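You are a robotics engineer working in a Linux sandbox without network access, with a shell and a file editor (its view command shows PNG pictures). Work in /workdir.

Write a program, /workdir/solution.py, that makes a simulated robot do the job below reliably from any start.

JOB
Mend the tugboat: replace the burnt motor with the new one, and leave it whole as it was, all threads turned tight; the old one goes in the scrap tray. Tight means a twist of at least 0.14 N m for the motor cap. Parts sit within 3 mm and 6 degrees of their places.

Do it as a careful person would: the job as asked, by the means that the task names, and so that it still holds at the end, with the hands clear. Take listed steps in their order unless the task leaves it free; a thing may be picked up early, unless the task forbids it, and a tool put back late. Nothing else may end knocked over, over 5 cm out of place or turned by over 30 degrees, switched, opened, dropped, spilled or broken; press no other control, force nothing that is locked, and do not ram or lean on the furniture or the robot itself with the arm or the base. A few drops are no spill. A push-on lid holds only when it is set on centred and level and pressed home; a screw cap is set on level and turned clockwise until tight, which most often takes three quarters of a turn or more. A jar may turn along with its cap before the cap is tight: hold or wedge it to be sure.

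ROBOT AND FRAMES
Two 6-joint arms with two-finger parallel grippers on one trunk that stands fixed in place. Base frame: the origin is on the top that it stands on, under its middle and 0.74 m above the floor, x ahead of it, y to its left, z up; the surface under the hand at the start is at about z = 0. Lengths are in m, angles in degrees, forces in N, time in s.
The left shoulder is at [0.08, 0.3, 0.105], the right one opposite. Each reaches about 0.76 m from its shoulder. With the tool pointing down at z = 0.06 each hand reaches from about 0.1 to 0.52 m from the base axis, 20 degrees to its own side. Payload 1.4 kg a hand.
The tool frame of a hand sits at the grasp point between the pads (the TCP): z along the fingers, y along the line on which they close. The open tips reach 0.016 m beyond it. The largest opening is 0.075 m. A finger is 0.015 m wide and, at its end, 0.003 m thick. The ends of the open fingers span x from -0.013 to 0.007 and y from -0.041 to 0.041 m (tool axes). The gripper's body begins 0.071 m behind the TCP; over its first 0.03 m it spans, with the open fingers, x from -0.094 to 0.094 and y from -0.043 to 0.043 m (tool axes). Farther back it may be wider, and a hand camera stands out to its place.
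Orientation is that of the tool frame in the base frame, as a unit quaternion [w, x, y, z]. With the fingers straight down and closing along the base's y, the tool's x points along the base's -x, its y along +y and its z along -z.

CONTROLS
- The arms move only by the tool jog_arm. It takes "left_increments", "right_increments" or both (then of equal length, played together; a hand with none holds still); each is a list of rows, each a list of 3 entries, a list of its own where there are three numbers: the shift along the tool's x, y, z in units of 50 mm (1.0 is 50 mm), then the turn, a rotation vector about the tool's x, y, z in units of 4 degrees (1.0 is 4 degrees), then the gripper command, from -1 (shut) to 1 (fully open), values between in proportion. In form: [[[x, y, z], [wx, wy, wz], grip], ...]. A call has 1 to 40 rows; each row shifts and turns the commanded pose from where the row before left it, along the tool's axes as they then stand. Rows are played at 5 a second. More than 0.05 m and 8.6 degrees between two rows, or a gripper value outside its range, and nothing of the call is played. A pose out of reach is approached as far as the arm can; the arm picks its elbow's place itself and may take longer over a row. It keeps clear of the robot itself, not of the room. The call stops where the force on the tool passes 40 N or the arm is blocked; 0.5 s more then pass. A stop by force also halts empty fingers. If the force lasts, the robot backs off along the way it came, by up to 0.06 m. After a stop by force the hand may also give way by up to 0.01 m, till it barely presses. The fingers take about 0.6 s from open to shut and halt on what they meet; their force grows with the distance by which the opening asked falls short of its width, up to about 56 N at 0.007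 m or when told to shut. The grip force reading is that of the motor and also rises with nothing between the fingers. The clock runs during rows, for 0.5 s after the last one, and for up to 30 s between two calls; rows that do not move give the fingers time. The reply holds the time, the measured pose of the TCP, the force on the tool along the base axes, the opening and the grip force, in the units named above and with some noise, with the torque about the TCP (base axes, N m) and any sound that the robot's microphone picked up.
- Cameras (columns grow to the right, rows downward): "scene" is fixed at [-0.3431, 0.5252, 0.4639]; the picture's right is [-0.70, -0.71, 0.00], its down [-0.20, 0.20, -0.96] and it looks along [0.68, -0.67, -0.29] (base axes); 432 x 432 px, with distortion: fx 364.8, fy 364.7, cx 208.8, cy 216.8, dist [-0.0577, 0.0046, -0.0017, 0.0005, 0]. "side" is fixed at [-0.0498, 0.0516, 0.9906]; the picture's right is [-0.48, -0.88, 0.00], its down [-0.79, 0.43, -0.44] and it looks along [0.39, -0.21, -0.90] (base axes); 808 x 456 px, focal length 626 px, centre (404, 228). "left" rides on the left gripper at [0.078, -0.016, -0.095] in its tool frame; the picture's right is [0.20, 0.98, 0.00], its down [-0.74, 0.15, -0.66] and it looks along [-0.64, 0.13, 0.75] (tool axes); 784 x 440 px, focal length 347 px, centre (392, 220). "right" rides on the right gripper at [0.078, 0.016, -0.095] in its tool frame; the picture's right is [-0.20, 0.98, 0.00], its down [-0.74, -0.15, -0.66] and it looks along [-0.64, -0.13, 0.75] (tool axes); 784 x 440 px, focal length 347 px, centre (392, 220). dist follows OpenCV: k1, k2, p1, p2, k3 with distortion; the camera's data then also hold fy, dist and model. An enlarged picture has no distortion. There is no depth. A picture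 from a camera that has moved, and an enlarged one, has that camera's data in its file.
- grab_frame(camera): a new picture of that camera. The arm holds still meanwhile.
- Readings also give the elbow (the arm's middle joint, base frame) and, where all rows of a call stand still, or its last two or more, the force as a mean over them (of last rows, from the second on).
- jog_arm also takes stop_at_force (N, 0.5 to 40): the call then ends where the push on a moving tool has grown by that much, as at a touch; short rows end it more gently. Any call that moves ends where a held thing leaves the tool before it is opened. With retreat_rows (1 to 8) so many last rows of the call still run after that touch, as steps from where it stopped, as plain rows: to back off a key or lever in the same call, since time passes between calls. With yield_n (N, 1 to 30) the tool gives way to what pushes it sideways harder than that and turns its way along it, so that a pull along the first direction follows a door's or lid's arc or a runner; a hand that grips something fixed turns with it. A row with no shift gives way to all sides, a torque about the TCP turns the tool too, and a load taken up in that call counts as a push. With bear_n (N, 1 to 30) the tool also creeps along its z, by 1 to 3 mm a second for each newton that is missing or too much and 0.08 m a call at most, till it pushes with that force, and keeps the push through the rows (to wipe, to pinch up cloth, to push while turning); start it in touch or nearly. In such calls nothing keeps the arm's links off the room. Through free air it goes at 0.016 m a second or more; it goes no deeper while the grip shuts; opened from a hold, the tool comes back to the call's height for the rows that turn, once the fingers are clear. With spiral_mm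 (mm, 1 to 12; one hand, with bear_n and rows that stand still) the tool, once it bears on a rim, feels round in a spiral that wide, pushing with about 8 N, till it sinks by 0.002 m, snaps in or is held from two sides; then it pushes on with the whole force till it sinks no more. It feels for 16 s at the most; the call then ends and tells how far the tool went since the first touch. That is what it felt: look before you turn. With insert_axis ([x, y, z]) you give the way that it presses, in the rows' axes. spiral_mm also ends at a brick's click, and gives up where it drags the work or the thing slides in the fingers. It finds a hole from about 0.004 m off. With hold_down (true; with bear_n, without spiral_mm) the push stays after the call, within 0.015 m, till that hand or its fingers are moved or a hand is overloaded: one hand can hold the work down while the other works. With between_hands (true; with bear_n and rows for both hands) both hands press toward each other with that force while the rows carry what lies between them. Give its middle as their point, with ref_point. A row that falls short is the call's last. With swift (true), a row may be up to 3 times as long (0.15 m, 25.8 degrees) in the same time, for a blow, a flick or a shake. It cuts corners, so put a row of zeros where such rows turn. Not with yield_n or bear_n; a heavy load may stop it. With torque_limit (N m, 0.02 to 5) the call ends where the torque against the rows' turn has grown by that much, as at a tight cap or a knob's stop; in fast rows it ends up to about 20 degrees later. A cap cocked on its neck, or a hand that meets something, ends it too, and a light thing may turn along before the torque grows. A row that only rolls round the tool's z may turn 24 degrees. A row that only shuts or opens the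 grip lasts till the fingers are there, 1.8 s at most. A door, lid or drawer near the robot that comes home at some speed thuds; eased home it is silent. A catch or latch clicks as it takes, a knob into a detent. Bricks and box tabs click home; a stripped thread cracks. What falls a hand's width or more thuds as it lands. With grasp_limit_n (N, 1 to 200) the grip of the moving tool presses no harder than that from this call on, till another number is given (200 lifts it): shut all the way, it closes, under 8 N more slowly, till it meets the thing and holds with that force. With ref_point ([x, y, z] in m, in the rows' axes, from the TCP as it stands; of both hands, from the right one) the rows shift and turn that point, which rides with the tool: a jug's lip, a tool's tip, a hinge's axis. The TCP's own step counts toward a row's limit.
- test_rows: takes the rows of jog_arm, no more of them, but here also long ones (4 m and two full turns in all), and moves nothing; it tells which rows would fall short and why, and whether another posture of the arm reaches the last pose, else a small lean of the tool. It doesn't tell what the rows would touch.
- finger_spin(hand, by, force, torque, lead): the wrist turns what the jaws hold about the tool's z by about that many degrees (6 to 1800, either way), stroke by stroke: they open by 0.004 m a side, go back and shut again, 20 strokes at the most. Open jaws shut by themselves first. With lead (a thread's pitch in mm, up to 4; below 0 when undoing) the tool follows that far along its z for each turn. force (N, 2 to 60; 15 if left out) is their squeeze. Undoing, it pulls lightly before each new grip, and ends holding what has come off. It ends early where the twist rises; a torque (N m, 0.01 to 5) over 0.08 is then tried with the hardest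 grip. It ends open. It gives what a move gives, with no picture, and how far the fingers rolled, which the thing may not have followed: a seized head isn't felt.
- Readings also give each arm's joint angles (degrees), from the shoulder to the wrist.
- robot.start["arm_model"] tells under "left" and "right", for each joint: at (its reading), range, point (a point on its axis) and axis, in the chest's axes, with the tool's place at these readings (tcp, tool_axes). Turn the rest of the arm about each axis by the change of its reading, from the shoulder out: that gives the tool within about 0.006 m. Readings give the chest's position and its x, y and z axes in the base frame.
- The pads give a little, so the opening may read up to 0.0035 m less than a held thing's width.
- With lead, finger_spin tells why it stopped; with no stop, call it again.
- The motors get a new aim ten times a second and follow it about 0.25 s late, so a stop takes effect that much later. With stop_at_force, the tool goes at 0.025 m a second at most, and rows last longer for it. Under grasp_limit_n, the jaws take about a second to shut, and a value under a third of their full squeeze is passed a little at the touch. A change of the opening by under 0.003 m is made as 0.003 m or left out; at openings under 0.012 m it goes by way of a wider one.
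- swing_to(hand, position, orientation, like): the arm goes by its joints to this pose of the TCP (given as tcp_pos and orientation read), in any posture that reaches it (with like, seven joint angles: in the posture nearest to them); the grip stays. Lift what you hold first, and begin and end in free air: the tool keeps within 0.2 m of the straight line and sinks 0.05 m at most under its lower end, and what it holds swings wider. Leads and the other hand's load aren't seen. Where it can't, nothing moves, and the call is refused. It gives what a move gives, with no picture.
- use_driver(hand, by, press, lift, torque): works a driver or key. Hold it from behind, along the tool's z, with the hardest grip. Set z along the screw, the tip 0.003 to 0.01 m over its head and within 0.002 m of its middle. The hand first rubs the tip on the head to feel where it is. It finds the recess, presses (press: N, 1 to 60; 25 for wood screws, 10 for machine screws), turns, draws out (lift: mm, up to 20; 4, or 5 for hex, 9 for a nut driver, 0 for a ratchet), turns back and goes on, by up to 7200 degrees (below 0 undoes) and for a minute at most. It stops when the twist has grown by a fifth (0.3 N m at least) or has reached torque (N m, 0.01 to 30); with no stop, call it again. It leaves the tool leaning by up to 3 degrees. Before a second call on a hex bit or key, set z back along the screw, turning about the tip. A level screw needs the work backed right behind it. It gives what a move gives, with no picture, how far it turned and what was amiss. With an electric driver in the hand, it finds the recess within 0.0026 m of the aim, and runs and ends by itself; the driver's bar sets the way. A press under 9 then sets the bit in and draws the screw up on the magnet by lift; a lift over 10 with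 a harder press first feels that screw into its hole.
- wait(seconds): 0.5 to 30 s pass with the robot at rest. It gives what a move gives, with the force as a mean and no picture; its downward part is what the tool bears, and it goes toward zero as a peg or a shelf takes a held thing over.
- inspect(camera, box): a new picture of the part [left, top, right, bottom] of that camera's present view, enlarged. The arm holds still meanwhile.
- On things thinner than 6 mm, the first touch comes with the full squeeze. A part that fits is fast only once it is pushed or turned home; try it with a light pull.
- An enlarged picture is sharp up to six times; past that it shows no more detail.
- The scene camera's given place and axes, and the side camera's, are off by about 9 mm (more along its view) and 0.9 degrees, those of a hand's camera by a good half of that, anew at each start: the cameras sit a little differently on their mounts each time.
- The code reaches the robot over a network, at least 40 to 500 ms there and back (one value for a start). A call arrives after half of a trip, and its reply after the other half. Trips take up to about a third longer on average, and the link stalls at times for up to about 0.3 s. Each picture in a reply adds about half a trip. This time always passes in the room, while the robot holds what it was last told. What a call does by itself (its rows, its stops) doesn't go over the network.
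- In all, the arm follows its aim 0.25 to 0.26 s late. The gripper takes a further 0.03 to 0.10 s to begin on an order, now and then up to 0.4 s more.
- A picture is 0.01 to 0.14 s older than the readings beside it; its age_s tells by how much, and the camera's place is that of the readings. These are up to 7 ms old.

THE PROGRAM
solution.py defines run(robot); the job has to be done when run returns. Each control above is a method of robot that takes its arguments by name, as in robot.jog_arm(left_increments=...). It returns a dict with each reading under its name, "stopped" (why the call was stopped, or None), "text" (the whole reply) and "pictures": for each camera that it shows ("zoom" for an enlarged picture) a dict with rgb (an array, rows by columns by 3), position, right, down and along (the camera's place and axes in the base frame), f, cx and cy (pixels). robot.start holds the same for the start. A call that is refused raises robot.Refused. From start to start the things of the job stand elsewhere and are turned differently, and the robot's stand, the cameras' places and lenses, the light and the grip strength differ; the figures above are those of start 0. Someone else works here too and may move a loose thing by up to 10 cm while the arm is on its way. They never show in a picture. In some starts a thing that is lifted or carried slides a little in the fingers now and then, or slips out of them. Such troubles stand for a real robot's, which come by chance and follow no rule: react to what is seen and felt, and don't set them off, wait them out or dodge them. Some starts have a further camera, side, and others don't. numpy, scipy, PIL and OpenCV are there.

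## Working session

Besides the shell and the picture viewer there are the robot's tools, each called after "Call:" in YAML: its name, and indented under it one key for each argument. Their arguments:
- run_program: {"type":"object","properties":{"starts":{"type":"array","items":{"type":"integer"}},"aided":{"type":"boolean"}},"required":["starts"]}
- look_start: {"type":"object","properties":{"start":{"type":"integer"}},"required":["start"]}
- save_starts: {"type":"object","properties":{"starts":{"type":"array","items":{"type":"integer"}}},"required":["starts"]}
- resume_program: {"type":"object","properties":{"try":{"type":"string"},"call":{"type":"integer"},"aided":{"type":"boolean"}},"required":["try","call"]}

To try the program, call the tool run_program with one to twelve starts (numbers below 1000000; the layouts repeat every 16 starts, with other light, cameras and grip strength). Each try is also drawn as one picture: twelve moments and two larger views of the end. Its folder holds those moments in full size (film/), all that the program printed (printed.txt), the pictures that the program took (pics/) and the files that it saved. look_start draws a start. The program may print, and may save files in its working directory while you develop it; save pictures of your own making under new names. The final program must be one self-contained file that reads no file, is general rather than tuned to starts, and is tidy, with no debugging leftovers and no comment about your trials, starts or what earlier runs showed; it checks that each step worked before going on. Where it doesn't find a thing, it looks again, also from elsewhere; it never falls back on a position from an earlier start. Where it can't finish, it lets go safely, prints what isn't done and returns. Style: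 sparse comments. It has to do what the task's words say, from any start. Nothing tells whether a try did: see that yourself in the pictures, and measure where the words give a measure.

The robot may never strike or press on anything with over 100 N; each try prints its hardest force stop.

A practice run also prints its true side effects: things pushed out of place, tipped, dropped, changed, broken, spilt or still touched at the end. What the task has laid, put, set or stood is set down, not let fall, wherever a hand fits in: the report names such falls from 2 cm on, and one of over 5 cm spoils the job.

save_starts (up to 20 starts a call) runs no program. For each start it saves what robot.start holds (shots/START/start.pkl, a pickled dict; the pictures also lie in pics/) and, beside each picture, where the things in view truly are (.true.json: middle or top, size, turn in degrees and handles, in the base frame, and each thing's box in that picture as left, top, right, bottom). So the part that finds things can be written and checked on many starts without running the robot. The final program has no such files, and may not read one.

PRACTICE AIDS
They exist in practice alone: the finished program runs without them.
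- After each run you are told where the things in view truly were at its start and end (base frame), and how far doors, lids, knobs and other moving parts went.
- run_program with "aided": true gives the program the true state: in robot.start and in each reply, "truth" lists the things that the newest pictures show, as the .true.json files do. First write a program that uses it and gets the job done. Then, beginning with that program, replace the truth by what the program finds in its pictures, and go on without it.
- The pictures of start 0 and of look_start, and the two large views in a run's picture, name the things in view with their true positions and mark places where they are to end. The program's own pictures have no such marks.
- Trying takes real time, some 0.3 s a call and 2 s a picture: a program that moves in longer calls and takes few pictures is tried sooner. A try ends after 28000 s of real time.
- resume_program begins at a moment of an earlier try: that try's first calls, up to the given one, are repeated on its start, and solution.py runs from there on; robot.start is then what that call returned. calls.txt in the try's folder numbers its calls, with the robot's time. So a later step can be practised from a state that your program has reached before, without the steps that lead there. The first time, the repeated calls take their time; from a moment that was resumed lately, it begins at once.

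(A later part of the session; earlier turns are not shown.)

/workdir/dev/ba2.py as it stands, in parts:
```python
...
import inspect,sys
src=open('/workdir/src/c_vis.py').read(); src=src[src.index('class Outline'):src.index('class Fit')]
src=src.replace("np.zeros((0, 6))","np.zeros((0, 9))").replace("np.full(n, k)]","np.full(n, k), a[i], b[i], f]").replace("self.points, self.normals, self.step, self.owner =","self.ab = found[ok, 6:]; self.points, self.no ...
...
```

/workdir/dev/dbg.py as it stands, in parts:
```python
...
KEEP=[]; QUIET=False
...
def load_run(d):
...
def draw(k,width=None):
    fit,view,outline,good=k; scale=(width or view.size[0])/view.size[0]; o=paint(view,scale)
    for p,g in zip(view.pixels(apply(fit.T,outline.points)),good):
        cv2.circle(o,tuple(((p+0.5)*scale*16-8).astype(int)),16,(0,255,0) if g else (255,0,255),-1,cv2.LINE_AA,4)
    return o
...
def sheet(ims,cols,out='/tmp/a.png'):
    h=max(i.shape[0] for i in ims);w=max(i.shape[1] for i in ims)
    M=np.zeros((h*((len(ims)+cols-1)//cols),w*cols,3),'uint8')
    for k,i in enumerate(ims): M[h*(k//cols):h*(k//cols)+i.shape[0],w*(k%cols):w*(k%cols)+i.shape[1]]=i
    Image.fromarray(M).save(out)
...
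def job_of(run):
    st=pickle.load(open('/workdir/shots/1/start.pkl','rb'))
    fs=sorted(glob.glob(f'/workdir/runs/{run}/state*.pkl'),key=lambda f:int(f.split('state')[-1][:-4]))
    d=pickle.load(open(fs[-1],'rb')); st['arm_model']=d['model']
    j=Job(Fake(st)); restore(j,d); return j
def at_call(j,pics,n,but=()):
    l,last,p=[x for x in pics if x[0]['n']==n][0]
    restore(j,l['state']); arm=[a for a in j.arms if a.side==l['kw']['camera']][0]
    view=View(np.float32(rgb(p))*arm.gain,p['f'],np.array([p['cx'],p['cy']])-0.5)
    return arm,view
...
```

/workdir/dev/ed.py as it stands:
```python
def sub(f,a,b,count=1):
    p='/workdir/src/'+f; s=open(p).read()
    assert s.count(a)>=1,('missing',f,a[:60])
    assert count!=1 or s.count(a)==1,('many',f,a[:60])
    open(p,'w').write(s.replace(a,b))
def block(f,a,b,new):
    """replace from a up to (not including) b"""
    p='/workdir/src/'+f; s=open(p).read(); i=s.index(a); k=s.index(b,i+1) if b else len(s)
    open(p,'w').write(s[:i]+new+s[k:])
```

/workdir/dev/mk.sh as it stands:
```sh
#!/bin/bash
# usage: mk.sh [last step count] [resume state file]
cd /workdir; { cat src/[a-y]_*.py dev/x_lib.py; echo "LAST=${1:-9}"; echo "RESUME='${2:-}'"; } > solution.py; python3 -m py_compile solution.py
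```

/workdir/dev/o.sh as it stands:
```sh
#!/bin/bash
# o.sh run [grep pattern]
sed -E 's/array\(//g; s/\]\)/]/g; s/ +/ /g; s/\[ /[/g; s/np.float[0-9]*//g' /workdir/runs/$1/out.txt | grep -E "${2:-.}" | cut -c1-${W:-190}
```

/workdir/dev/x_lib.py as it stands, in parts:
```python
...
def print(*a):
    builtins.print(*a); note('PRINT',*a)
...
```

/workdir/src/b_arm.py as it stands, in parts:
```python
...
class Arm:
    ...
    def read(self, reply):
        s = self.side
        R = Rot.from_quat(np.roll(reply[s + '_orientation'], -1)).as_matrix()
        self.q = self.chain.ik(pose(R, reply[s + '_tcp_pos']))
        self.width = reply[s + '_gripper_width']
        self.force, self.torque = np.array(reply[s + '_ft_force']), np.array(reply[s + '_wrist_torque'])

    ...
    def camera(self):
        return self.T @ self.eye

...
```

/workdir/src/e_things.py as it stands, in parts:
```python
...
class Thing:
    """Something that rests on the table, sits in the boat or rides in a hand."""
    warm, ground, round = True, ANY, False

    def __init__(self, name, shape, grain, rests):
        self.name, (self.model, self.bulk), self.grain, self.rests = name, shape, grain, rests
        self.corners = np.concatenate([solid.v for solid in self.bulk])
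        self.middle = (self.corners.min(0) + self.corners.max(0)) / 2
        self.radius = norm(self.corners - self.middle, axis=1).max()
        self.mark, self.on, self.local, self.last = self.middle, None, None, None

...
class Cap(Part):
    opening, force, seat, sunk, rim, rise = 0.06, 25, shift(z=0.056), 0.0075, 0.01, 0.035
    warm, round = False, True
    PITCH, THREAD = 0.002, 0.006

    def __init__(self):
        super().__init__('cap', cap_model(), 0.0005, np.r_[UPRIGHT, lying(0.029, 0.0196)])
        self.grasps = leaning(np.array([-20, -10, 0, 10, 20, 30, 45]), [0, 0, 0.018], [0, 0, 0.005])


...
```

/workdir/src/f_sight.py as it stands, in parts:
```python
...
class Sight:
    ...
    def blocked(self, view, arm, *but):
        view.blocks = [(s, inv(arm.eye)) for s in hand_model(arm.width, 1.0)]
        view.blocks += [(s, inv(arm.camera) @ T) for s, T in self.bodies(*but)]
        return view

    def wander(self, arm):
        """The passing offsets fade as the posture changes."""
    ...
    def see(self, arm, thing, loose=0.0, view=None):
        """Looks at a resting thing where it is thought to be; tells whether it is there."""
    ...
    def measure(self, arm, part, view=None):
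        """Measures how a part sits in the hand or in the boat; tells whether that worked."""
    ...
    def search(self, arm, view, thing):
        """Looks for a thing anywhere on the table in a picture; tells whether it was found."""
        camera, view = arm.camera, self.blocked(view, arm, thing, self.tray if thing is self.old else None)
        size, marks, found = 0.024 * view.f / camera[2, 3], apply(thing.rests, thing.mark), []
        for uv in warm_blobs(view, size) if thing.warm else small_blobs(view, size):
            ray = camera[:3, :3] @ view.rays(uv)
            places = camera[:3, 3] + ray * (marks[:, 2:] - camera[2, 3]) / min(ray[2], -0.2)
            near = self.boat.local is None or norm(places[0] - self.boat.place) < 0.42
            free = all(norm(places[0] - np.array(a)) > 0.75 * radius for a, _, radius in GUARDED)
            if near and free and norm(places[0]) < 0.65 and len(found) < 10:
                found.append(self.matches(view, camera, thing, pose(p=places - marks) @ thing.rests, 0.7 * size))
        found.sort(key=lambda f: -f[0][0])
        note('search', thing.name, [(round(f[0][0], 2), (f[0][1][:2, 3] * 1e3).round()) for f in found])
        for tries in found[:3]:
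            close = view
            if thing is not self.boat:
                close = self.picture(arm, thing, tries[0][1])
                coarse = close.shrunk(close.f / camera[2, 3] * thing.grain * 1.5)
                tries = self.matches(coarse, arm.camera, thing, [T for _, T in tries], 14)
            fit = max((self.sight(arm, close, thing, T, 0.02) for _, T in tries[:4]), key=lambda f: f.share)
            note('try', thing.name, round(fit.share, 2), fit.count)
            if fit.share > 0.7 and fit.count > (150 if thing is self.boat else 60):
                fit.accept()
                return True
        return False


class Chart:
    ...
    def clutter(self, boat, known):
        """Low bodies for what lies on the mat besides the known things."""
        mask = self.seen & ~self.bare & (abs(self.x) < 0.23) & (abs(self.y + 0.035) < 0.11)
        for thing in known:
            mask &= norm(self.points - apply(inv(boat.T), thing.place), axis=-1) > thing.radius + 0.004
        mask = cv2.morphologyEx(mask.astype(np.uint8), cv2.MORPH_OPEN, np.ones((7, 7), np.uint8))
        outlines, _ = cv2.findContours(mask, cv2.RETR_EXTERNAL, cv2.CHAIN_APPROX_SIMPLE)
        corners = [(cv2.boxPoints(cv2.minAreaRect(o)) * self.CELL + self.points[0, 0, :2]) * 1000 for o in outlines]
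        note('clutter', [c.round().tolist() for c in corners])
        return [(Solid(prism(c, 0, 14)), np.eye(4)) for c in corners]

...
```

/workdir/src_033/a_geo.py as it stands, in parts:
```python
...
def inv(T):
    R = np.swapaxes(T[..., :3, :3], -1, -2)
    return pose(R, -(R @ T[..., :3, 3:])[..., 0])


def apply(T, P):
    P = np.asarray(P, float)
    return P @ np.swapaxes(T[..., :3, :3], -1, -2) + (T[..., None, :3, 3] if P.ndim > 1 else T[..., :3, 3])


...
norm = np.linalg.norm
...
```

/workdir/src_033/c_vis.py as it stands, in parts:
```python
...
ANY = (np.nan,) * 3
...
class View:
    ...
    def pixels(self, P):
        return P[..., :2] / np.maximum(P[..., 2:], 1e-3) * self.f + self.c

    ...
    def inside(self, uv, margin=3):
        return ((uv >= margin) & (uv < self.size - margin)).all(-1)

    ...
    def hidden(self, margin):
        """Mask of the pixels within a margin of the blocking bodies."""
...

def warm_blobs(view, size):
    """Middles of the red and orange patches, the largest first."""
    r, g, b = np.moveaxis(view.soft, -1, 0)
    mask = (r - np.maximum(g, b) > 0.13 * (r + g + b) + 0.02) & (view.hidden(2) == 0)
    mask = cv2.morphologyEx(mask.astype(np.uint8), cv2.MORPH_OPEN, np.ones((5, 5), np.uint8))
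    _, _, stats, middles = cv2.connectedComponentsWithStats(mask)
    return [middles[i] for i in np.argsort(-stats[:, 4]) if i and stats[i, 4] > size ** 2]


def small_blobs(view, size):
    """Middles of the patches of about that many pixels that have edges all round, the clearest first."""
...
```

View /tmp/a.png

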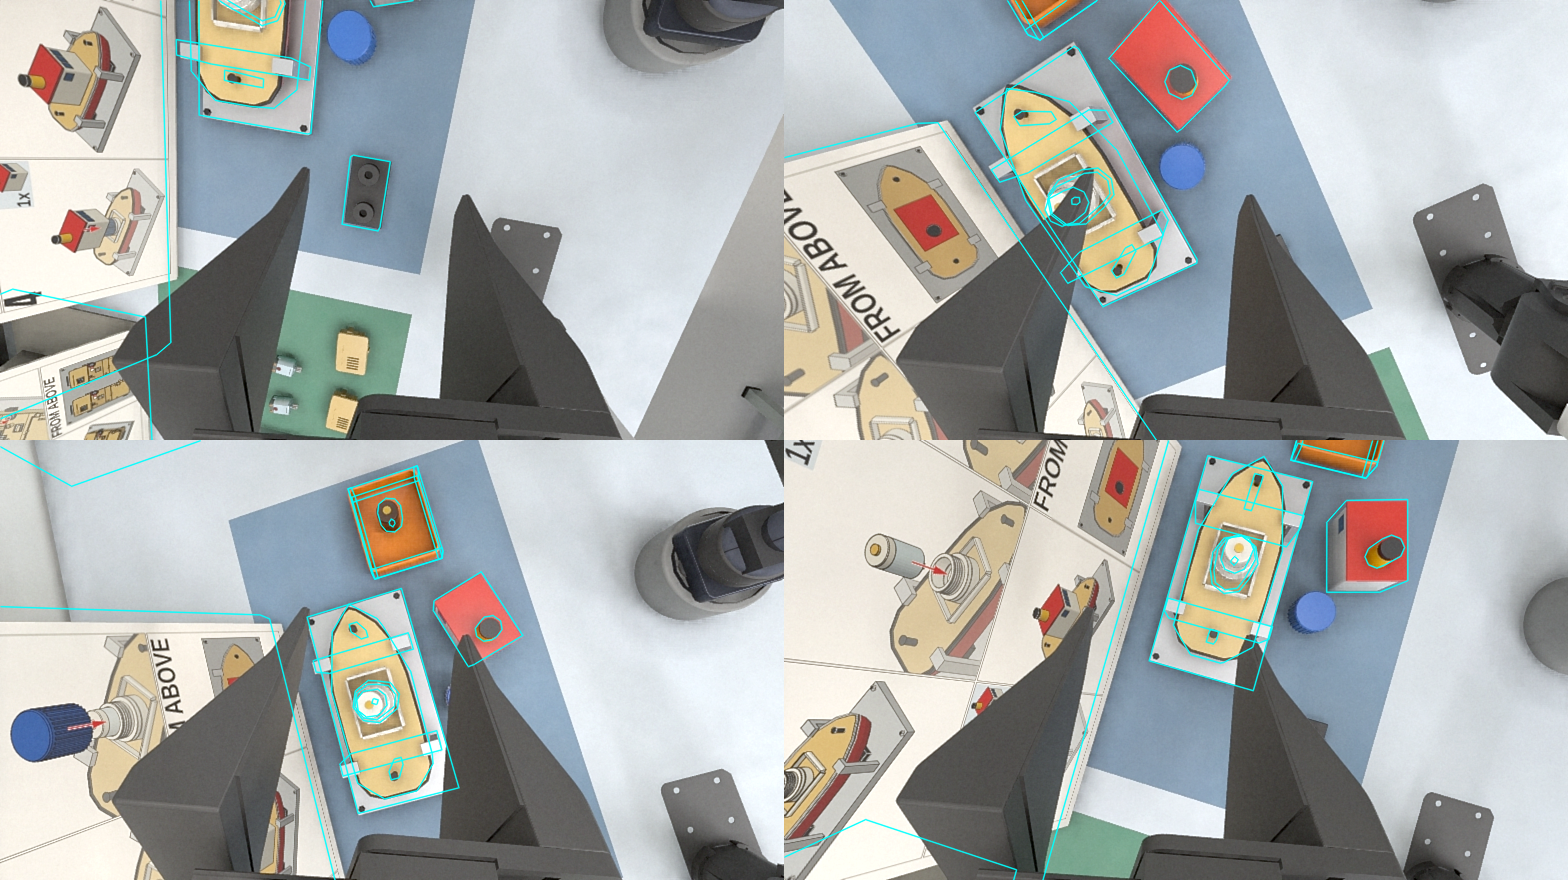

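```bash
cd /workdir; cat > /tmp/e.py <<'E'
exec(open('/workdir/dev/ed.py').read())
block('c_vis.py',"def warm_blobs(","    mask = cv2.morphologyEx(mask.astype",'''def coloured_blobs(view, size, channel):
    """Middles of the patches in which one colour channel stands out, the largest first."""
    main, b, c = np.roll(np.moveaxis(view.soft, -1, 0), -channel, 0)
    mask = (main - np.maximum(b, c) > 0.13 * (main + b + c) + 0.02) & (view.hidden(2) == 0)
''')
sub('f_sight.py',"for uv in warm_blobs(view, size) if thing.warm else small_blobs(view, size):","for uv in small_blobs(view, size) if thing.hue is None else coloured_blobs(view, size, thing.hue):")
sub('e_things.py',"warm, ground, round = True, ANY, False","hue, ground, round = 0, ANY, False")
sub('e_things.py',"""    warm, round = False, True
    PITCH""","""    hue, round = 2, True
    PITCH""")
sub('e_things.py',"warm, round = False, True","hue, round = None, True")
E
python3 /tmp/e.py && dev/mk.sh; cat > /tmp/v.py <<'E'
import sys; exec(open('/workdir/dev/dbg.py').read())
import glob
for run in ['034_start48','034_start49','034_start52','034_start53','034_start56','034_start58','033_start35','033_start38','033_start39']:
    j=job_of(run); log,pics=load_run(run); out=[]
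    for l,_,p in pics:
        if l['name']=='grab_frame' and l['state'] and l['state']['things'][3][0] is None and l['state']['things'][3][1] is not None:
            arm,view=at_call(j,pics,l['n']); view=j.blocked(view,arm,j.cap)
            uv=view.pixels(apply(inv(arm.camera)@j.cap.T,[0,0,0.02]))
            if view.inside(uv,30) and not view.hidden(15)[int(uv[1]),int(uv[0])]:
                size=0.024*view.f/arm.camera[2,3]; bl=coloured_blobs(view,size*0.7,2); c=view.soft[int(uv[1]),int(uv[0])]
                out.append((len(bl),int(min([norm(b-uv) for b in bl]+[999])),round(float((c[2]-c[1]-0.02)/c.sum()),2)))
    print(run,out[:8])
E
python3 /tmp/v.py
```

```text
034_start48 []
034_start49 []
034_start52 [(1, 3, 0.21), (1, 4, 0.2), (1, 2, 0.19), (1, 7, 0.17), (1, 2, 0.21), (1, 1, 0.16)]
034_start53 []
034_start56 []
034_start58 []
033_start35 [(1, 5, 0.2), (1, 8, 0.19), (1, 8, 0.17), (1, 8, 0.18), (1, 9, 0.17), (1, 8, 0.17), (1, 9, 0.17), (1, 8, 0.21)]
033_start38 []
033_start39 [(1, 7, 0.26)]
```

```bash
cd /workdir; sed -i 's/> 0.13 \* (main/> 0.12 * (main/' src/c_vis.py; dev/mk.sh
```

```text
(no output)
```

Call:
run_program:
  starts: [64,66,68,73,75,76,77,78]
  aided: true

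```text
start 64: the program ran to its end; ended at 736 s after 424 calls; force stops 0; side effects: none; picture: runs/037_start64/film.png
truly, at the start (base frame, m): new motor middle [0.337, 0.005, 0.012], turned -49.0 degrees; boat cabin middle [0.297, -0.16, 0.08], turned -90.0 degrees; scrap tray top [0.227, -0.345, 0.004], turned -90.0 degrees; push pin middle [0.357, 0.285, 0.017], turned -90.0 degrees; push pin middle [0.357, 0.231, 0.017], turned -90.0 degrees; drive link middle [0.324, 0.286, 0.017], turned -90.0 degrees; link stand middle [0.337, 0.258, 0.009], turned -90.0 degrees; drive link middle [0.324, 0.232, 0.017], turned -90.0 degrees; leaflet middle [0.507, -0.14, 0.133], turned -86.0 degrees; leaflet middle [0.531, 0.43, 0.133], turned -90.0 degrees; drive motor middle [0.244, 0.29, 0.008], turned -84.0 degrees; drive motor middle [0.244, 0.23, 0.008], turned -94.0 degrees; scrap tray middle [0.227, -0.345, 0.011], turned -90.0 degrees; drive cover middle [0.167, 0.28, 0.006], turned -94.0 degrees; motor stand middle [0.177, 0.0, 0.006], turned -90.0 degrees
truly, at the end (base frame, m): new motor middle [0.297, -0.16, 0.063], turned -90.0 degrees; motor cap middle [0.297, -0.16, 0.071], turned 4.0 degrees; boat cabin middle [0.297, -0.16, 0.08], turned -90.0 degrees; burnt motor middle [0.229, -0.343, 0.022], turned -89.0 degrees; scrap tray top [0.227, -0.345, 0.004], turned -90.0 degrees; drive motor middle [0.244, 0.29, 0.008], turned -84.0 degrees; drive cover middle [0.167, 0.28, 0.006], turned -94.0 degrees; scrap tray middle [0.227, -0.345, 0.011], turned -90.0 degrees; drive motor middle [0.244, 0.23, 0.008], turned -94.0 degrees; drive link middle [0.324, 0.286, 0.017], turned -90.0 degrees; drive link middle [0.324,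 0.232, 0.017], turned -90.0 degrees; push pin middle [0.357, 0.285, 0.017], turned -90.0 degrees; link stand middle [0.337, 0.258, 0.009], turned -90.0 degrees; push pin middle [0.357, 0.231, 0.017], turned -90.0 degrees; leaflet middle [0.507, -0.14, 0.133], turned -86.0 degrees; leaflet middle [0.531, 0.43, 0.133], turned -90.0 degrees
Trying again: the new motor is not where it was.
Trying again: the new motor is not where it was.
The tugboat is mended.

start 66: the program ran to its end; ended at 642 s after 358 calls; force stops 0; side effects: none; picture: runs/037_start66/film.png
truly, at the start (base frame, m): new motor middle [0.073, 0.104, 0.018], turned 86.0 degrees; boat cabin middle [0.217, 0.132, 0.08], turned -45.0 degrees; scrap tray top [0.298, -0.048, 0.004], turned -45.0 degrees; leaflet middle [0.394, 0.236, 0.133], turned -57.0 degrees; scrap tray middle [0.298, -0.048, 0.011], turned -45.0 degrees; push pin middle [-0.017, 0.451, 0.017], turned -45.0 degrees; drive link middle [-0.041, 0.428, 0.017], turned -45.0 degrees
truly, at the end (base frame, m): new motor middle [0.217, 0.132, 0.063], turned 82.0 degrees; motor cap middle [0.217, 0.132, 0.071], turned -27.0 degrees; boat cabin middle [0.217, 0.132, 0.08], turned -45.0 degrees; burnt motor middle [0.299, -0.054, 0.022], turned -91.0 degrees; scrap tray top [0.298, -0.048, 0.004], turned -45.0 degrees; leaflet middle [0.394, 0.236, 0.133], turned -57.0 degrees; motor stand middle [0.019, 0.161, 0.006], turned -45.0 degrees; scrap tray middle [0.298, -0.048, 0.011], turned -45.0 degrees; push pin middle [-0.017, 0.451, 0.017], turned -45.0 degrees; drive link middle [-0.041, 0.428, 0.017], turned -45.0 degrees; link stand middle [-0.05, 0.456, 0.009], turned -45.0 degrees; drive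 motor middle [-0.096, 0.371, 0.008], turned -49.0 degrees; push pin middle [-0.055, 0.489, 0.017], turned -45.0 degrees; drive link middle [-0.079, 0.467, 0.017], turned -45.0 degrees; drive cover middle [-0.123, 0.287, 0.006], turned -42.0 degrees; drive motor middle [-0.138, 0.413, 0.008], turned -39.0 degrees
The tugboat is mended.

start 68: the program ran to its end; ended at 705 s after 435 calls; force stops 0; side effects: none; picture: runs/037_start68/film.png
truly, at the start (base frame, m): new motor middle [0.169, 0.207, 0.018], turned 82.0 degrees; boat cabin middle [0.397, -0.01, 0.08], turned -90.0 degrees; scrap tray top [0.327, -0.195, 0.004], turned -90.0 degrees; drive link middle [0.424, 0.382, 0.017], turned -90.0 degrees; drive motor middle [0.344, 0.38, 0.008], turned -94.0 degrees; link stand middle [0.437, 0.408, 0.009], turned -90.0 degrees; scrap tray middle [0.327, -0.195, 0.011], turned -90.0 degrees; drive cover middle [0.267, 0.34, 0.006], turned -87.0 degrees; drive link middle [0.424, 0.436, 0.017], turned -90.0 degrees; push pin middle [0.457, 0.435, 0.017], turned -90.0 degrees; drive motor middle [0.344, 0.44, 0.008], turned -84.0 degrees; motor stand middle [0.277, 0.15, 0.006], turned -90.0 degrees; drive cover middle [0.267, 0.43, 0.006], turned -94.0 degrees; leaflet middle [0.611, 0.058, 0.133], turned -88.0 degrees; leaflet middle [0.631, 0.58, 0.133], turned -90.0 degrees
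truly, at the end (base frame, m): new motor middle [0.397, -0.01, 0.063], turned -174.0 degrees; motor cap middle [0.397, -0.01, 0.071], turned 56.0 degrees; boat cabin middle [0.397, -0.01, 0.08], turned -90.0 degrees; burnt motor middle [0.33, -0.195, 0.022], turned -135.0 degrees; scrap tray top [0.327, -0.195, 0.004], turned -90.0 degrees; drive cover middle [0.267, 0.34, 0.006], turned -87.0 degrees; drive cover middle [0.267, 0.43, 0.006], turned -94.0 degrees; scrap tray middle [0.327, -0.195, 0.011], turned -90.0 degrees; drive motor middle [0.344, 0.38, 0.008], turned -94.0 degrees; motor stand middle [0.277, 0.15, 0.006], turned -90.0 degrees; drive motor middle [0.344, 0.44, 0.008], turned -84.0 degrees; drive link middle [0.424, 0.382, 0.017], turned -90.0 degrees; drive link middle [0.424, 0.436, 0.017], turned -90.0 degrees; link stand middle [0.437, 0.408, 0.009], turned -90.0 degrees
Trying again: the cap is not where it was.
The tugboat is mended.

start 73: the program ran to its end; ended at 624 s after 389 calls; force stops 0; side effects: none; picture: runs/037_start73/film.png
truly, at the start (base frame, m): new motor middle [0.278, 0.133, 0.018], turned 121.0 degrees; boat cabin middle [0.347, 0.04, 0.08], turned -90.0 degrees; scrap tray top [0.277, -0.145, 0.004], turned -90.0 degrees; push pin middle [0.407, 0.431, 0.017], turned -90.0 degrees; drive link middle [0.374, 0.432, 0.017], turned -90.0 degrees; link stand middle [0.387, 0.458, 0.009], turned -90.0 degrees; drive motor middle [0.294, 0.43, 0.008], turned -94.0 degrees; push pin middle [0.407, 0.485, 0.017], turned -90.0 degrees; drive link middle [0.374, 0.486, 0.017], turned -90.0 degrees; motor stand middle [0.227, 0.2, 0.006], turned -90.0 degrees; scrap tray middle [0.277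, -0.145, 0.011], turned -90.0 degrees; drive cover middle [0.217, 0.39, 0.006], turned -87.0 degrees; leaflet middle [0.554, 0.078, 0.133], turned -90.0 degrees; drive cover middle [0.217, 0.48, 0.006], turned -94.0 degrees; leaflet middle [0.581, 0.63, 0.133], turned -90.0 degrees
truly, at the end (base frame, m): new motor middle [0.347, 0.04, 0.063], turned 121.0 degrees; motor cap middle [0.347, 0.04, 0.071], turned -72.0 degrees; boat cabin middle [0.347, 0.04, 0.08], turned -90.0 degrees; burnt motor middle [0.283, -0.151, 0.022], turned -104.0 degrees; scrap tray top [0.277, -0.145, 0.004], turned -90.0 degrees; drive cover middle [0.217, 0.39, 0.006], turned -87.0 degrees; motor stand middle [0.227, 0.2, 0.006], turned -90.0 degrees; drive motor middle [0.294, 0.43, 0.008], turned -94.0 degrees; scrap tray middle [0.277, -0.145, 0.011], turned -90.0 degrees; drive cover middle [0.217, 0.48, 0.006], turned -94.0 degrees; link stand middle [0.387, 0.458, 0.009], turned -90.0 degrees; leaflet middle [0.554, 0.078, 0.133], turned -90.0 degrees
The tugboat is mended.

start 75: the program ran to its end; ended at 839 s after 469 calls; force stops 1, the hardest at 40 N; side effects: none; picture: runs/037_start75/film.png
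truly, at the start (base frame, m): new motor middle [0.375, 0.164, 0.018], turned -129.0 degrees; boat cabin middle [0.397, -0.01, 0.08], turned -90.0 degrees; scrap tray top [0.327, -0.195, 0.004], turned -90.0 degrees; drive link middle [0.424, 0.382, 0.017], turned -90.0 degrees; push pin middle [0.457, 0.381, 0.017], turned -90.0 degrees; drive motor middle [0.344, 0.38, 0.008], turned -94.0 degrees; link stand middle [0.437, 0.408, 0.009], turned -90.0 degrees; scrap tray middle [0.327, -0.195, 0.011], turned -90.0 degrees; drive link middle [0.424, 0.436, 0.017], turned -90.0 degrees; drive cover middle [0.267, 0.34, 0.006], turned -87.0 degrees; push pin middle [0.457, 0.435, 0.017], turned -90.0 degrees; drive motor middle [0.344, 0.44, 0.008], turned -84.0 degrees; motor stand middle [0.277, 0.15, 0.006], turned -90.0 degrees; drive cover middle [0.267, 0.43, 0.006], turned -94.0 degrees; leaflet middle [0.602, -0.085, 0.133], turned -91.0 degrees; leaflet middle [0.631, 0.58, 0.133], turned -90.0 degrees
truly, at the end (base frame, m): new motor middle [0.397, -0.01, 0.063], turned -144.0 degrees; motor cap middle [0.397, -0.01, 0.071], turned -36.0 degrees; boat cabin middle [0.397, -0.01, 0.08], turned -91.0 degrees; burnt motor middle [0.333, -0.193, 0.022], turned -119.0 degrees; scrap tray top [0.327, -0.195, 0.004], turned -90.0 degrees; drive cover middle [0.267, 0.34, 0.006], turned -87.0 degrees; drive cover middle [0.267, 0.43, 0.006], turned -94.0 degrees; scrap tray middle [0.327, -0.195, 0.011], turned -90.0 degrees; drive motor middle [0.344, 0.38, 0.008], turned -94.0 degrees; motor stand middle [0.277, 0.15, 0.006], turned -90.0 degrees; drive motor middle [0.344, 0.44, 0.008], turned -84.0 degrees; drive link middle [0.424, 0.382, 0.017],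 turned -90.0 degrees; drive link middle [0.424, 0.436, 0.017], turned -90.0 degrees; link stand middle [0.437, 0.408, 0.009], turned -90.0 degrees; leaflet middle [0.602, -0.085, 0.133], turned -91.0 degrees
Trying again: the arm was stopped on its way.
The tugboat is mended.

start 76: the program ran to its end; ended at 781 s after 398 calls; force stops 0; side effects: none; picture: runs/037_start76/film.png
truly, at the start (base frame, m): new motor middle [0.215, 0.01, 0.018], turned 7.0 degrees; boat cabin middle [0.397, 0.09, 0.08], turned -90.0 degrees; scrap tray top [0.327, -0.095, 0.004], turned -90.0 degrees; motor stand middle [0.277, 0.25, 0.006], turned -90.0 degrees; drive link middle [0.424, 0.482, 0.017], turned -90.0 degrees; push pin middle [0.457, 0.481, 0.017], turned -90.0 degrees; drive motor middle [0.344, 0.48, 0.008], turned -94.0 degrees; scrap tray middle [0.327, -0.095, 0.011], turned -90.0 degrees; link stand middle [0.437, 0.508, 0.009], turned -90.0 degrees; drive link middle [0.424, 0.536, 0.017], turned -90.0 degrees; push pin middle [0.457, 0.535, 0.017], turned -90.0 degrees; drive motor middle [0.344, 0.54, 0.008], turned -84.0 degrees; drive cover middle [0.267, 0.53, 0.006], turned -94.0 degrees; leaflet middle [0.596, 0.045, 0.133], turned -95.0 degrees; leaflet middle [0.631, 0.68, 0.133], turned -90.0 degrees
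truly, at the end (base frame, m): new motor middle [0.397, 0.09, 0.063], turned 24.0 degrees; motor cap middle [0.397, 0.09, 0.071], turned -10.0 degrees; boat cabin middle [0.397, 0.09, 0.08], turned -90.0 degrees; burnt motor middle [0.333, -0.097, 0.022], turned -90.0 degrees; scrap tray top [0.327, -0.095, 0.004], turned -90.0 degrees; motor stand middle [0.277, 0.25, 0.006], turned -90.0 degrees; drive cover middle [0.267, 0.44, 0.006], turned -87.0 degrees; drive motor middle [0.344, 0.48, 0.008], turned -94.0 degrees; drive cover middle [0.267, 0.53, 0.006], turned -94.0 degrees; scrap tray middle [0.327, -0.095, 0.011], turned -90.0 degrees; drive motor middle [0.344, 0.54, 0.008], turned -84.0 degrees; link stand middle [0.437, 0.508, 0.009], turned -90.0 degrees; drive link middle [0.424, 0.536, 0.017], turned -90.0 degrees
The tugboat is mended.

start 77: the program ran to its end; ended at 785 s after 445 calls; force stops 0; side effects: none; picture: runs/037_start77/film.png
truly, at the start (base frame, m): new motor middle [0.301, 0.113, 0.012], turned 92.0 degrees; boat cabin middle [0.397, 0.09, 0.08], turned -90.0 degrees; scrap tray top [0.327, -0.095, 0.004], turned -90.0 degrees; motor stand middle [0.277, 0.25, 0.006], turned -90.0 degrees; drive link middle [0.424, 0.482, 0.017], turned -90.0 degrees; push pin middle [0.457, 0.481, 0.017], turned -90.0 degrees; drive motor middle [0.344, 0.48, 0.008], turned -94.0 degrees; drive cover middle [0.267, 0.44, 0.006], turned -87.0 degrees; leaflet middle [0.607, 0.167, 0.133], turned -94.0 degrees; scrap tray middle [0.327, -0.095, 0.011], turned -90.0 degrees; link stand middle [0.437, 0.508, 0.009], turned -90.0 degrees; drive link middle [0.424, 0.536, 0.017], turned -90.0 degrees; push pin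 middle [0.457, 0.535, 0.017], turned -90.0 degrees; drive motor middle [0.344, 0.54, 0.008], turned -84.0 degrees; drive cover middle [0.267, 0.53, 0.006], turned -94.0 degrees; leaflet middle [0.631, 0.68, 0.133], turned -90.0 degrees
truly, at the end (base frame, m): new motor middle [0.397, 0.09, 0.063], turned -167.0 degrees; motor cap middle [0.397, 0.09, 0.071], turned -66.0 degrees; boat cabin middle [0.397, 0.09, 0.08], turned -90.0 degrees; burnt motor middle [0.334, -0.098, 0.022], turned -89.0 degrees; scrap tray top [0.33, -0.098, 0.004], turned -90.0 degrees; motor stand middle [0.277, 0.25, 0.006], turned -90.0 degrees; drive cover middle [0.267, 0.44, 0.006], turned -87.0 degrees; drive motor middle [0.344, 0.48, 0.008], turned -94.0 degrees; scrap tray middle [0.33, -0.098, 0.011], turned -90.0 degrees; drive cover middle [0.267, 0.53, 0.006], turned -94.0 degrees; drive link middle [0.424, 0.482, 0.017], turned -90.0 degrees; drive motor middle [0.344, 0.54, 0.008], turned -84.0 degrees; push pin middle [0.457, 0.481, 0.017], turned -90.0 degrees; link stand middle [0.437, 0.508, 0.009], turned -90.0 degrees; drive link middle [0.424, 0.536, 0.017], turned -90.0 degrees; push pin middle [0.457, 0.535, 0.017], turned -90.0 degrees
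Trying again: the new motor is not in its seat.
The tugboat is mended.

start 78: the program ran to its end; ended at 629 s after 367 calls; force stops 0; side effects: none; picture: runs/037_start78/film.png
truly, at the start (base frame, m): new motor middle [0.211, -0.148, 0.012], turned 101.0 degrees; boat cabin middle [0.297, -0.11, 0.08], turned -90.0 degrees; scrap tray top [0.227, -0.295, 0.004], turned -90.0 degrees; push pin middle [0.357, 0.281, 0.017], turned -90.0 degrees; push pin middle [0.357, 0.335, 0.017], turned -90.0 degrees; drive link middle [0.324, 0.282, 0.017], turned -90.0 degrees; link stand middle [0.337, 0.308, 0.009], turned -90.0 degrees; drive link middle [0.324, 0.336, 0.017], turned -90.0 degrees; drive motor middle [0.244, 0.28, 0.008], turned -94.0 degrees; drive motor middle [0.244, 0.34, 0.008], turned -84.0 degrees; leaflet middle [0.511, -0.12, 0.133], turned -88.0 degrees; scrap tray middle [0.227, -0.295, 0.011], turned -90.0 degrees; leaflet middle [0.531, 0.48, 0.133], turned -90.0 degrees; drive cover middle [0.167, 0.33, 0.006], turned -94.0 degrees; drive cover middle [0.167, 0.24, 0.006], turned -87.0 degrees; motor stand middle [0.177, 0.05, 0.006], turned -90.0 degrees
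truly, at the end (base frame, m): new motor middle [0.297, -0.11, 0.063], turned -71.0 degrees; motor cap middle [0.297, -0.11, 0.071], turned -15.0 degrees; boat cabin middle [0.297, -0.11, 0.08], turned -90.0 degrees; scrap tray top [0.227, -0.295, 0.004], turned -90.0 degrees; drive motor middle [0.244, 0.28, 0.008], turned -94.0 degrees; scrap tray middle [0.227, -0.295, 0.011], turned -90.0 degrees; drive motor middle [0.244, 0.34, 0.008], turned -84.0 degrees; drive cover middle [0.167, 0.33, 0.006], turned -94.0 degrees; drive cover middle [0.167, 0.24, 0.006], turned -87.0 degrees; drive link middle [0.324, 0.282, 0.017], turned -90.0 degrees; drive link middle [0.324, 0.336, 0.017], turned -90.0 degrees; push pin middle [0.357, 0.281, 0.017], turned -90.0 degrees; link stand middle [0.337, 0.308, 0.009], turned -90.0 degrees; push pin middle [0.357, 0.335, 0.017], turned -90.0 degrees; motor stand middle [0.177, 0.05, 0.006], turned -90.0 degrees; leaflet middle [0.511, -0.12, 0.133], turned -88.0 degrees
The tugboat is mended.
```

```bash
cd /workdir; cat > dev/ctx.sh <<'E'
#!/bin/bash
# ctx.sh run pattern before after
W=${W:-160} /workdir/dev/o.sh $1 | grep -v 'see boat' | sed -E 's/TRUE [0-9]* //' | grep -E -B${3:-6} -A${4:-2} "$2"
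E
chmod +x dev/ctx.sh; W=230 dev/ctx.sh 037_start75 'stopped on its' 12 12; echo ------; dev/ctx.sh 037_start77 'not in its seat' 14 10; echo -----; dev/ctx.sh 037_start64 'not where' 5 5; dev/o.sh 037_start78 'set burnt'; dev/o.sh 037_start77 'set burnt'
```

```text
[414] measure cabin 0.19 76 [3.8 -1. 0.9 -11.8 -75.3 -1.2] [0.263, -0.073, 0.082] 21 [0.035, 0.13]
[414] target cabin 1.0 [397.47 -15.58 43.94]
[417] measure cabin 0.2 79 [-4.7 0.9 -2. -16. -37.7 8.3] [0.396, -0.007, 0.131] 21 [0.084, 0.179]
[420] measure cabin 0.18 72 [3.9 0.1 0.7 -0.5 -76.9 9.9] [0.396, -0.008, 0.132] 22 [0.084, 0.179]
[420] steer cabin [0.88 0.62 -11.22] 1.1
[423] measure cabin 0.21 79 [-4.2 0.6 0.1 -19. -75.5 8.5] [0.396, -0.007, 0.131] 21 [0.084, 0.178]
[423] steer cabin [1.1 0.01 -10.9 ] 1.2
[426] measure cabin 0.22 85 [-2.5 0.2 0. 2.2 -64.6 7.5] [0.396, -0.004, 0.13] 17 [0.084, 0.176]
[426] steer cabin [0.91 -3.38 -9.28] 1.5
[429] measure cabin 0.8 315 [1.3 0.2 1.7 -27.7 27.8 4.4] [0.394, -0.01, 0.092] 2 [0.055, 0.13]
[429] steer cabin [3.15 -0.69 -2.88] 2.1
[430] robot: heard: snap | stops so far: 1, the hardest at 40 N | stopped in row 6 (right hand): the force on the tool passed its limit at 40 N (the readings are from after the stop); the commanded pose is now the measured one
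[430] PRINT Trying again: the arm was stopped on its way.
[431] miss [-0. -2.36 -2.29 1.89 -0. 0. ]
[431] target cabin 0.7 [397.48 -15.59 43.94]
[432] robot: heard: pop | stops so far: 1, the hardest at 40 N
[432] miss [-0.07 2.26 2.51 -1.84 -0.17 -0. ]
[434] measure cabin 0.76 291 [0.3 -0.2 1.8 27.6 -45.1 -8.1] [0.397, -0.01, 0.158] 6 [0.118, 0.199]
[437] measure cabin 0.81 314 [-0. 0. -0. -0.1 -1.2 -0.4] [0.396, -0.013, 0.121] 0 [0.085, 0.157]
[437] steer cabin [1. 1.94 4.48] 0.7
[440] measure cabin 0.83 321 [0. 0. -0.1 -0.8 -0.1 -0. ] [0.398, -0.012, 0.124] 0 [0.088, 0.16]
[440] steer cabin [-0.34 1.13 1.79] 0.2
[443] measure cabin 0.78 299 [-0.1 -0.1 0.3 1.7 1.7 1.1] [0.399, -0.01, 0.088] 0 [0.052, 0.125]
[443] steer cabin [-1.43 -1.31 1.39] 0.3
[446] measure cabin 0.8 309 [0. 0.1 -0.1 0.7 -0.1 0.4] [0.397, -0.01, 0.09] 0 [0.054, 0.126]
------
[179] measure new motor 0.59 95 [0.1 -0. 0.1 -2.7 -10.4 -2.5] [0.398, 0.091, 0.092] 5 [0.073, 0.111]
[179] steer new motor [0.35 0.59 1.31] 0.6
[182] measure new motor 0.71 116 [-1.1 0.4 3.2 2.8 -31.6 5.8] [0.398, 0.091, 0.085] 5 [0.067, 0.104]
[182] steer new motor [1.29 0.54 3.02] 2.0
[185] measure new motor 0.66 110 [-0.1 0.1 -0. 2.9 3.5 0.1] [0.398, 0.093, 0.089] 3 [0.07, 0.107]
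[185] steer new motor [0.67 -0.61 -0.11] 0.3
[188] measure new motor 0.58 82 [0.9 -0.4 -3.6 7.2 112.7 1.2] [0.4, 0.092, 0.079] 3 [0.061, 0.098]
[188] insert new motor [0. 0.] [3.06 1.41] 13.3 [0.4 -1.4 3. ] [0.4, 0.092, 0.079] 3 [0.061, 0.098]
[191] measure new motor 0.74 98 [-1.9 0.2 2.9 -10.4 -39.1 -5.4] [0.399, 0.095, 0.077] 9 [0.058, 0.097]
[191] insert new motor [-2.1 -0.99] [-3.98 0.35] 7.0 [-0.4 -1.3 3. ] [0.399, 0.095, 0.077] 9 [0.058, 0.097]
[194] measure new motor 0.74 99 [-0. -0. 0.4 -5.7 -16.5 -4.2] [0.399, 0.092, 0.077] 8 [0.057, 0.096]
[194] insert new motor lowered 5.7 [0.1 -1. 3.7] [0.399, 0.092, 0.077] 8 [0.057, 0.096]
[198] measure new motor 0.32 61 [3.3 -0.9 11.4 24. 86.4 0.4] [0.395, 0.088, 0.072] 48 [0.048, 0.097]
[198] seated new motor [0.48 0.57 5.73 18.12 -24.86 -5.16] [0.395, 0.088, 0.072] 48 [0.048, 0.097]
[198] PRINT Trying again: the new motor is not in its seat.
[199] choose new motor left 17 1 1.2 0.5 1
[203] measure new motor 0.3 49 [0.5 0.3 -9.4 -0.3 21.9 -0.2] [0.395, 0.088, 0.072] 48 [0.048, 0.097]
[206] measure new motor 0.23 38 [0.6 0.1 -6.6 4.1 21.4 -0.2] [0.395, 0.088, 0.072] 48 [0.048, 0.097]
[206] steer new motor [2.07 0.32 -0.07] 0.5
[209] measure new motor 0.24 59 [0.9 -0.1 8.5 11.2 12.7 0.4] [0.395, 0.088, 0.072] 49 [0.048, 0.097]
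[209] steer new motor [-0.39 1.56 0.26] 0.6
[212] measure new motor 0.25 62 [0.8 0.2 9. 2.5 18.2 -0.3] [0.395, 0.088, 0.072] 49 [0.048, 0.097]
[212] steer new motor [-1.56 1.25 -1.83] 0.6
[215] measure new motor 0.27 54 [0.5 -0.3 5.8 4.9 8.1 -0.2] [0.395, 0.088, 0.072] 49 [0.048, 0.097]
[215] steer new motor [0.08 0.98 -0.83] 0.1
-----
[193] see new motor 0.61 118 [-0.1 4. -3.2 106. 9.2 -0.4]
[193] steer new motor [1.2 -4.87 2.57] 6.0
[195] see new motor 0.54 120 [-0.2 2.8 3.7 74.4 6.9 0.8]
[195] steer new motor [1.2 3.05 -0.4 ] 4.3
[197] unseen new motor 0.46 103
[197] PRINT Trying again: the new motor is not where it was.
[198] look [0.29 0.02 0. ] right 0.14 [30. 8. 79. 82. 62. 96.]
[201] search new motor [(0.26, [274., 6.]), (0.24, [276., 6.]), (0.18, [-33., -334.]), (0.16, [85., -199.]), (0.15, [189., 25.]), (0.15, [68., -198.]), (0.14, [
[202] try new motor 0.77 180
[202] see new motor 0.77 180 [1.5 -0. -0.3 0.7 -3.5 0.4]
[202] choose new motor left 0 6 2.8 1.4 1
--
[212] see new motor 0.62 123 [-0.5 3.1 -2. 78.5 14.8 1.3]
[212] steer new motor [-0.86 -2.21 0.8 ] 4.5
[214] see new motor 0.54 118 [-0.1 2.9 2.9 86.4 3.5 1.3]
[214] steer new motor [2.95 1.96 0.64] 5.0
[216] unseen new motor 0.44 96
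[216] PRINT Trying again: the new motor is not where it was.
[217] look [0.28 0.02 0. ] left 0.27 [-27. -16. 90. 78. 114. -111.]
[219] search new motor [(0.27, [275., 6.]), (0.26, [274., 5.]), (0.21, [165., 165.]), (0.19, [350., 238.]), (0.17, [324., 226.]), (0.17, [76., 206.]), (0.16, [-
[220] try new motor 0.88 166
[220] see new motor 0.88 166 [-2.6 0.4 -0. 0.6 -4.2 3.6]
[220] choose new motor left 0 7 2.6 1.0 1
[154] set burnt motor [0.17 0.05 1.61 2.65 11.79 1.34] [2.1 0.6 8. ] TRUE 154 [0.228, -0.297, 0.021] 1 [0.004, 0.039]
[158] set burnt motor [4.34 1.84 0.32 12.77 -13.81 -1.84] [1.9 -3. 8. ] TRUE 158 [0.334, -0.097, 0.021] 2 [0.004, 0.039]
```

```bash
cd /workdir; cat > dev/v4.py <<'E'
import sys; exec(open('/workdir/dev/dbg.py').read())
ims=[]
for spec in sys.argv[1:]:
    run,name,ns=spec.split(':'); j=job_of(run); log,pics=load_run(run)
    for n in map(int,ns.split(',')):
        arm,view=at_call(j,pics,n); j.wander(arm); part=getattr(j,name); KEEP.clear()
        if part.on is None: j.see(arm,part,0.003,view)
        else: j.measure(arm,part,view)
        o=draw(KEEP[-1],784); ims.append(o[:,130:654] if o.shape[1]>600 else o)
sheet(ims,3)
E
python3 dev/v4.py 037_start64:new:193,195,197 037_start77:new:179,188,191
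```

```text
see new motor 0.61 118 [  0.    3.9  -3.3 106.    9.2  -0.6]
see new motor 0.55 122 [-0.1  2.7  3.6 74.   7.4  0.3]
unseen new motor 0.48 106
measure new motor 0.59 95 [  0.1  -0.    0.1  -2.7 -10.4  -2.5]
measure new motor 0.57 80 [  0.9  -0.4  -3.6   7.3 113.6   1.4]
measure new motor 0.74 98 [ -1.9   0.2   2.9 -10.4 -39.1  -5.4]
```

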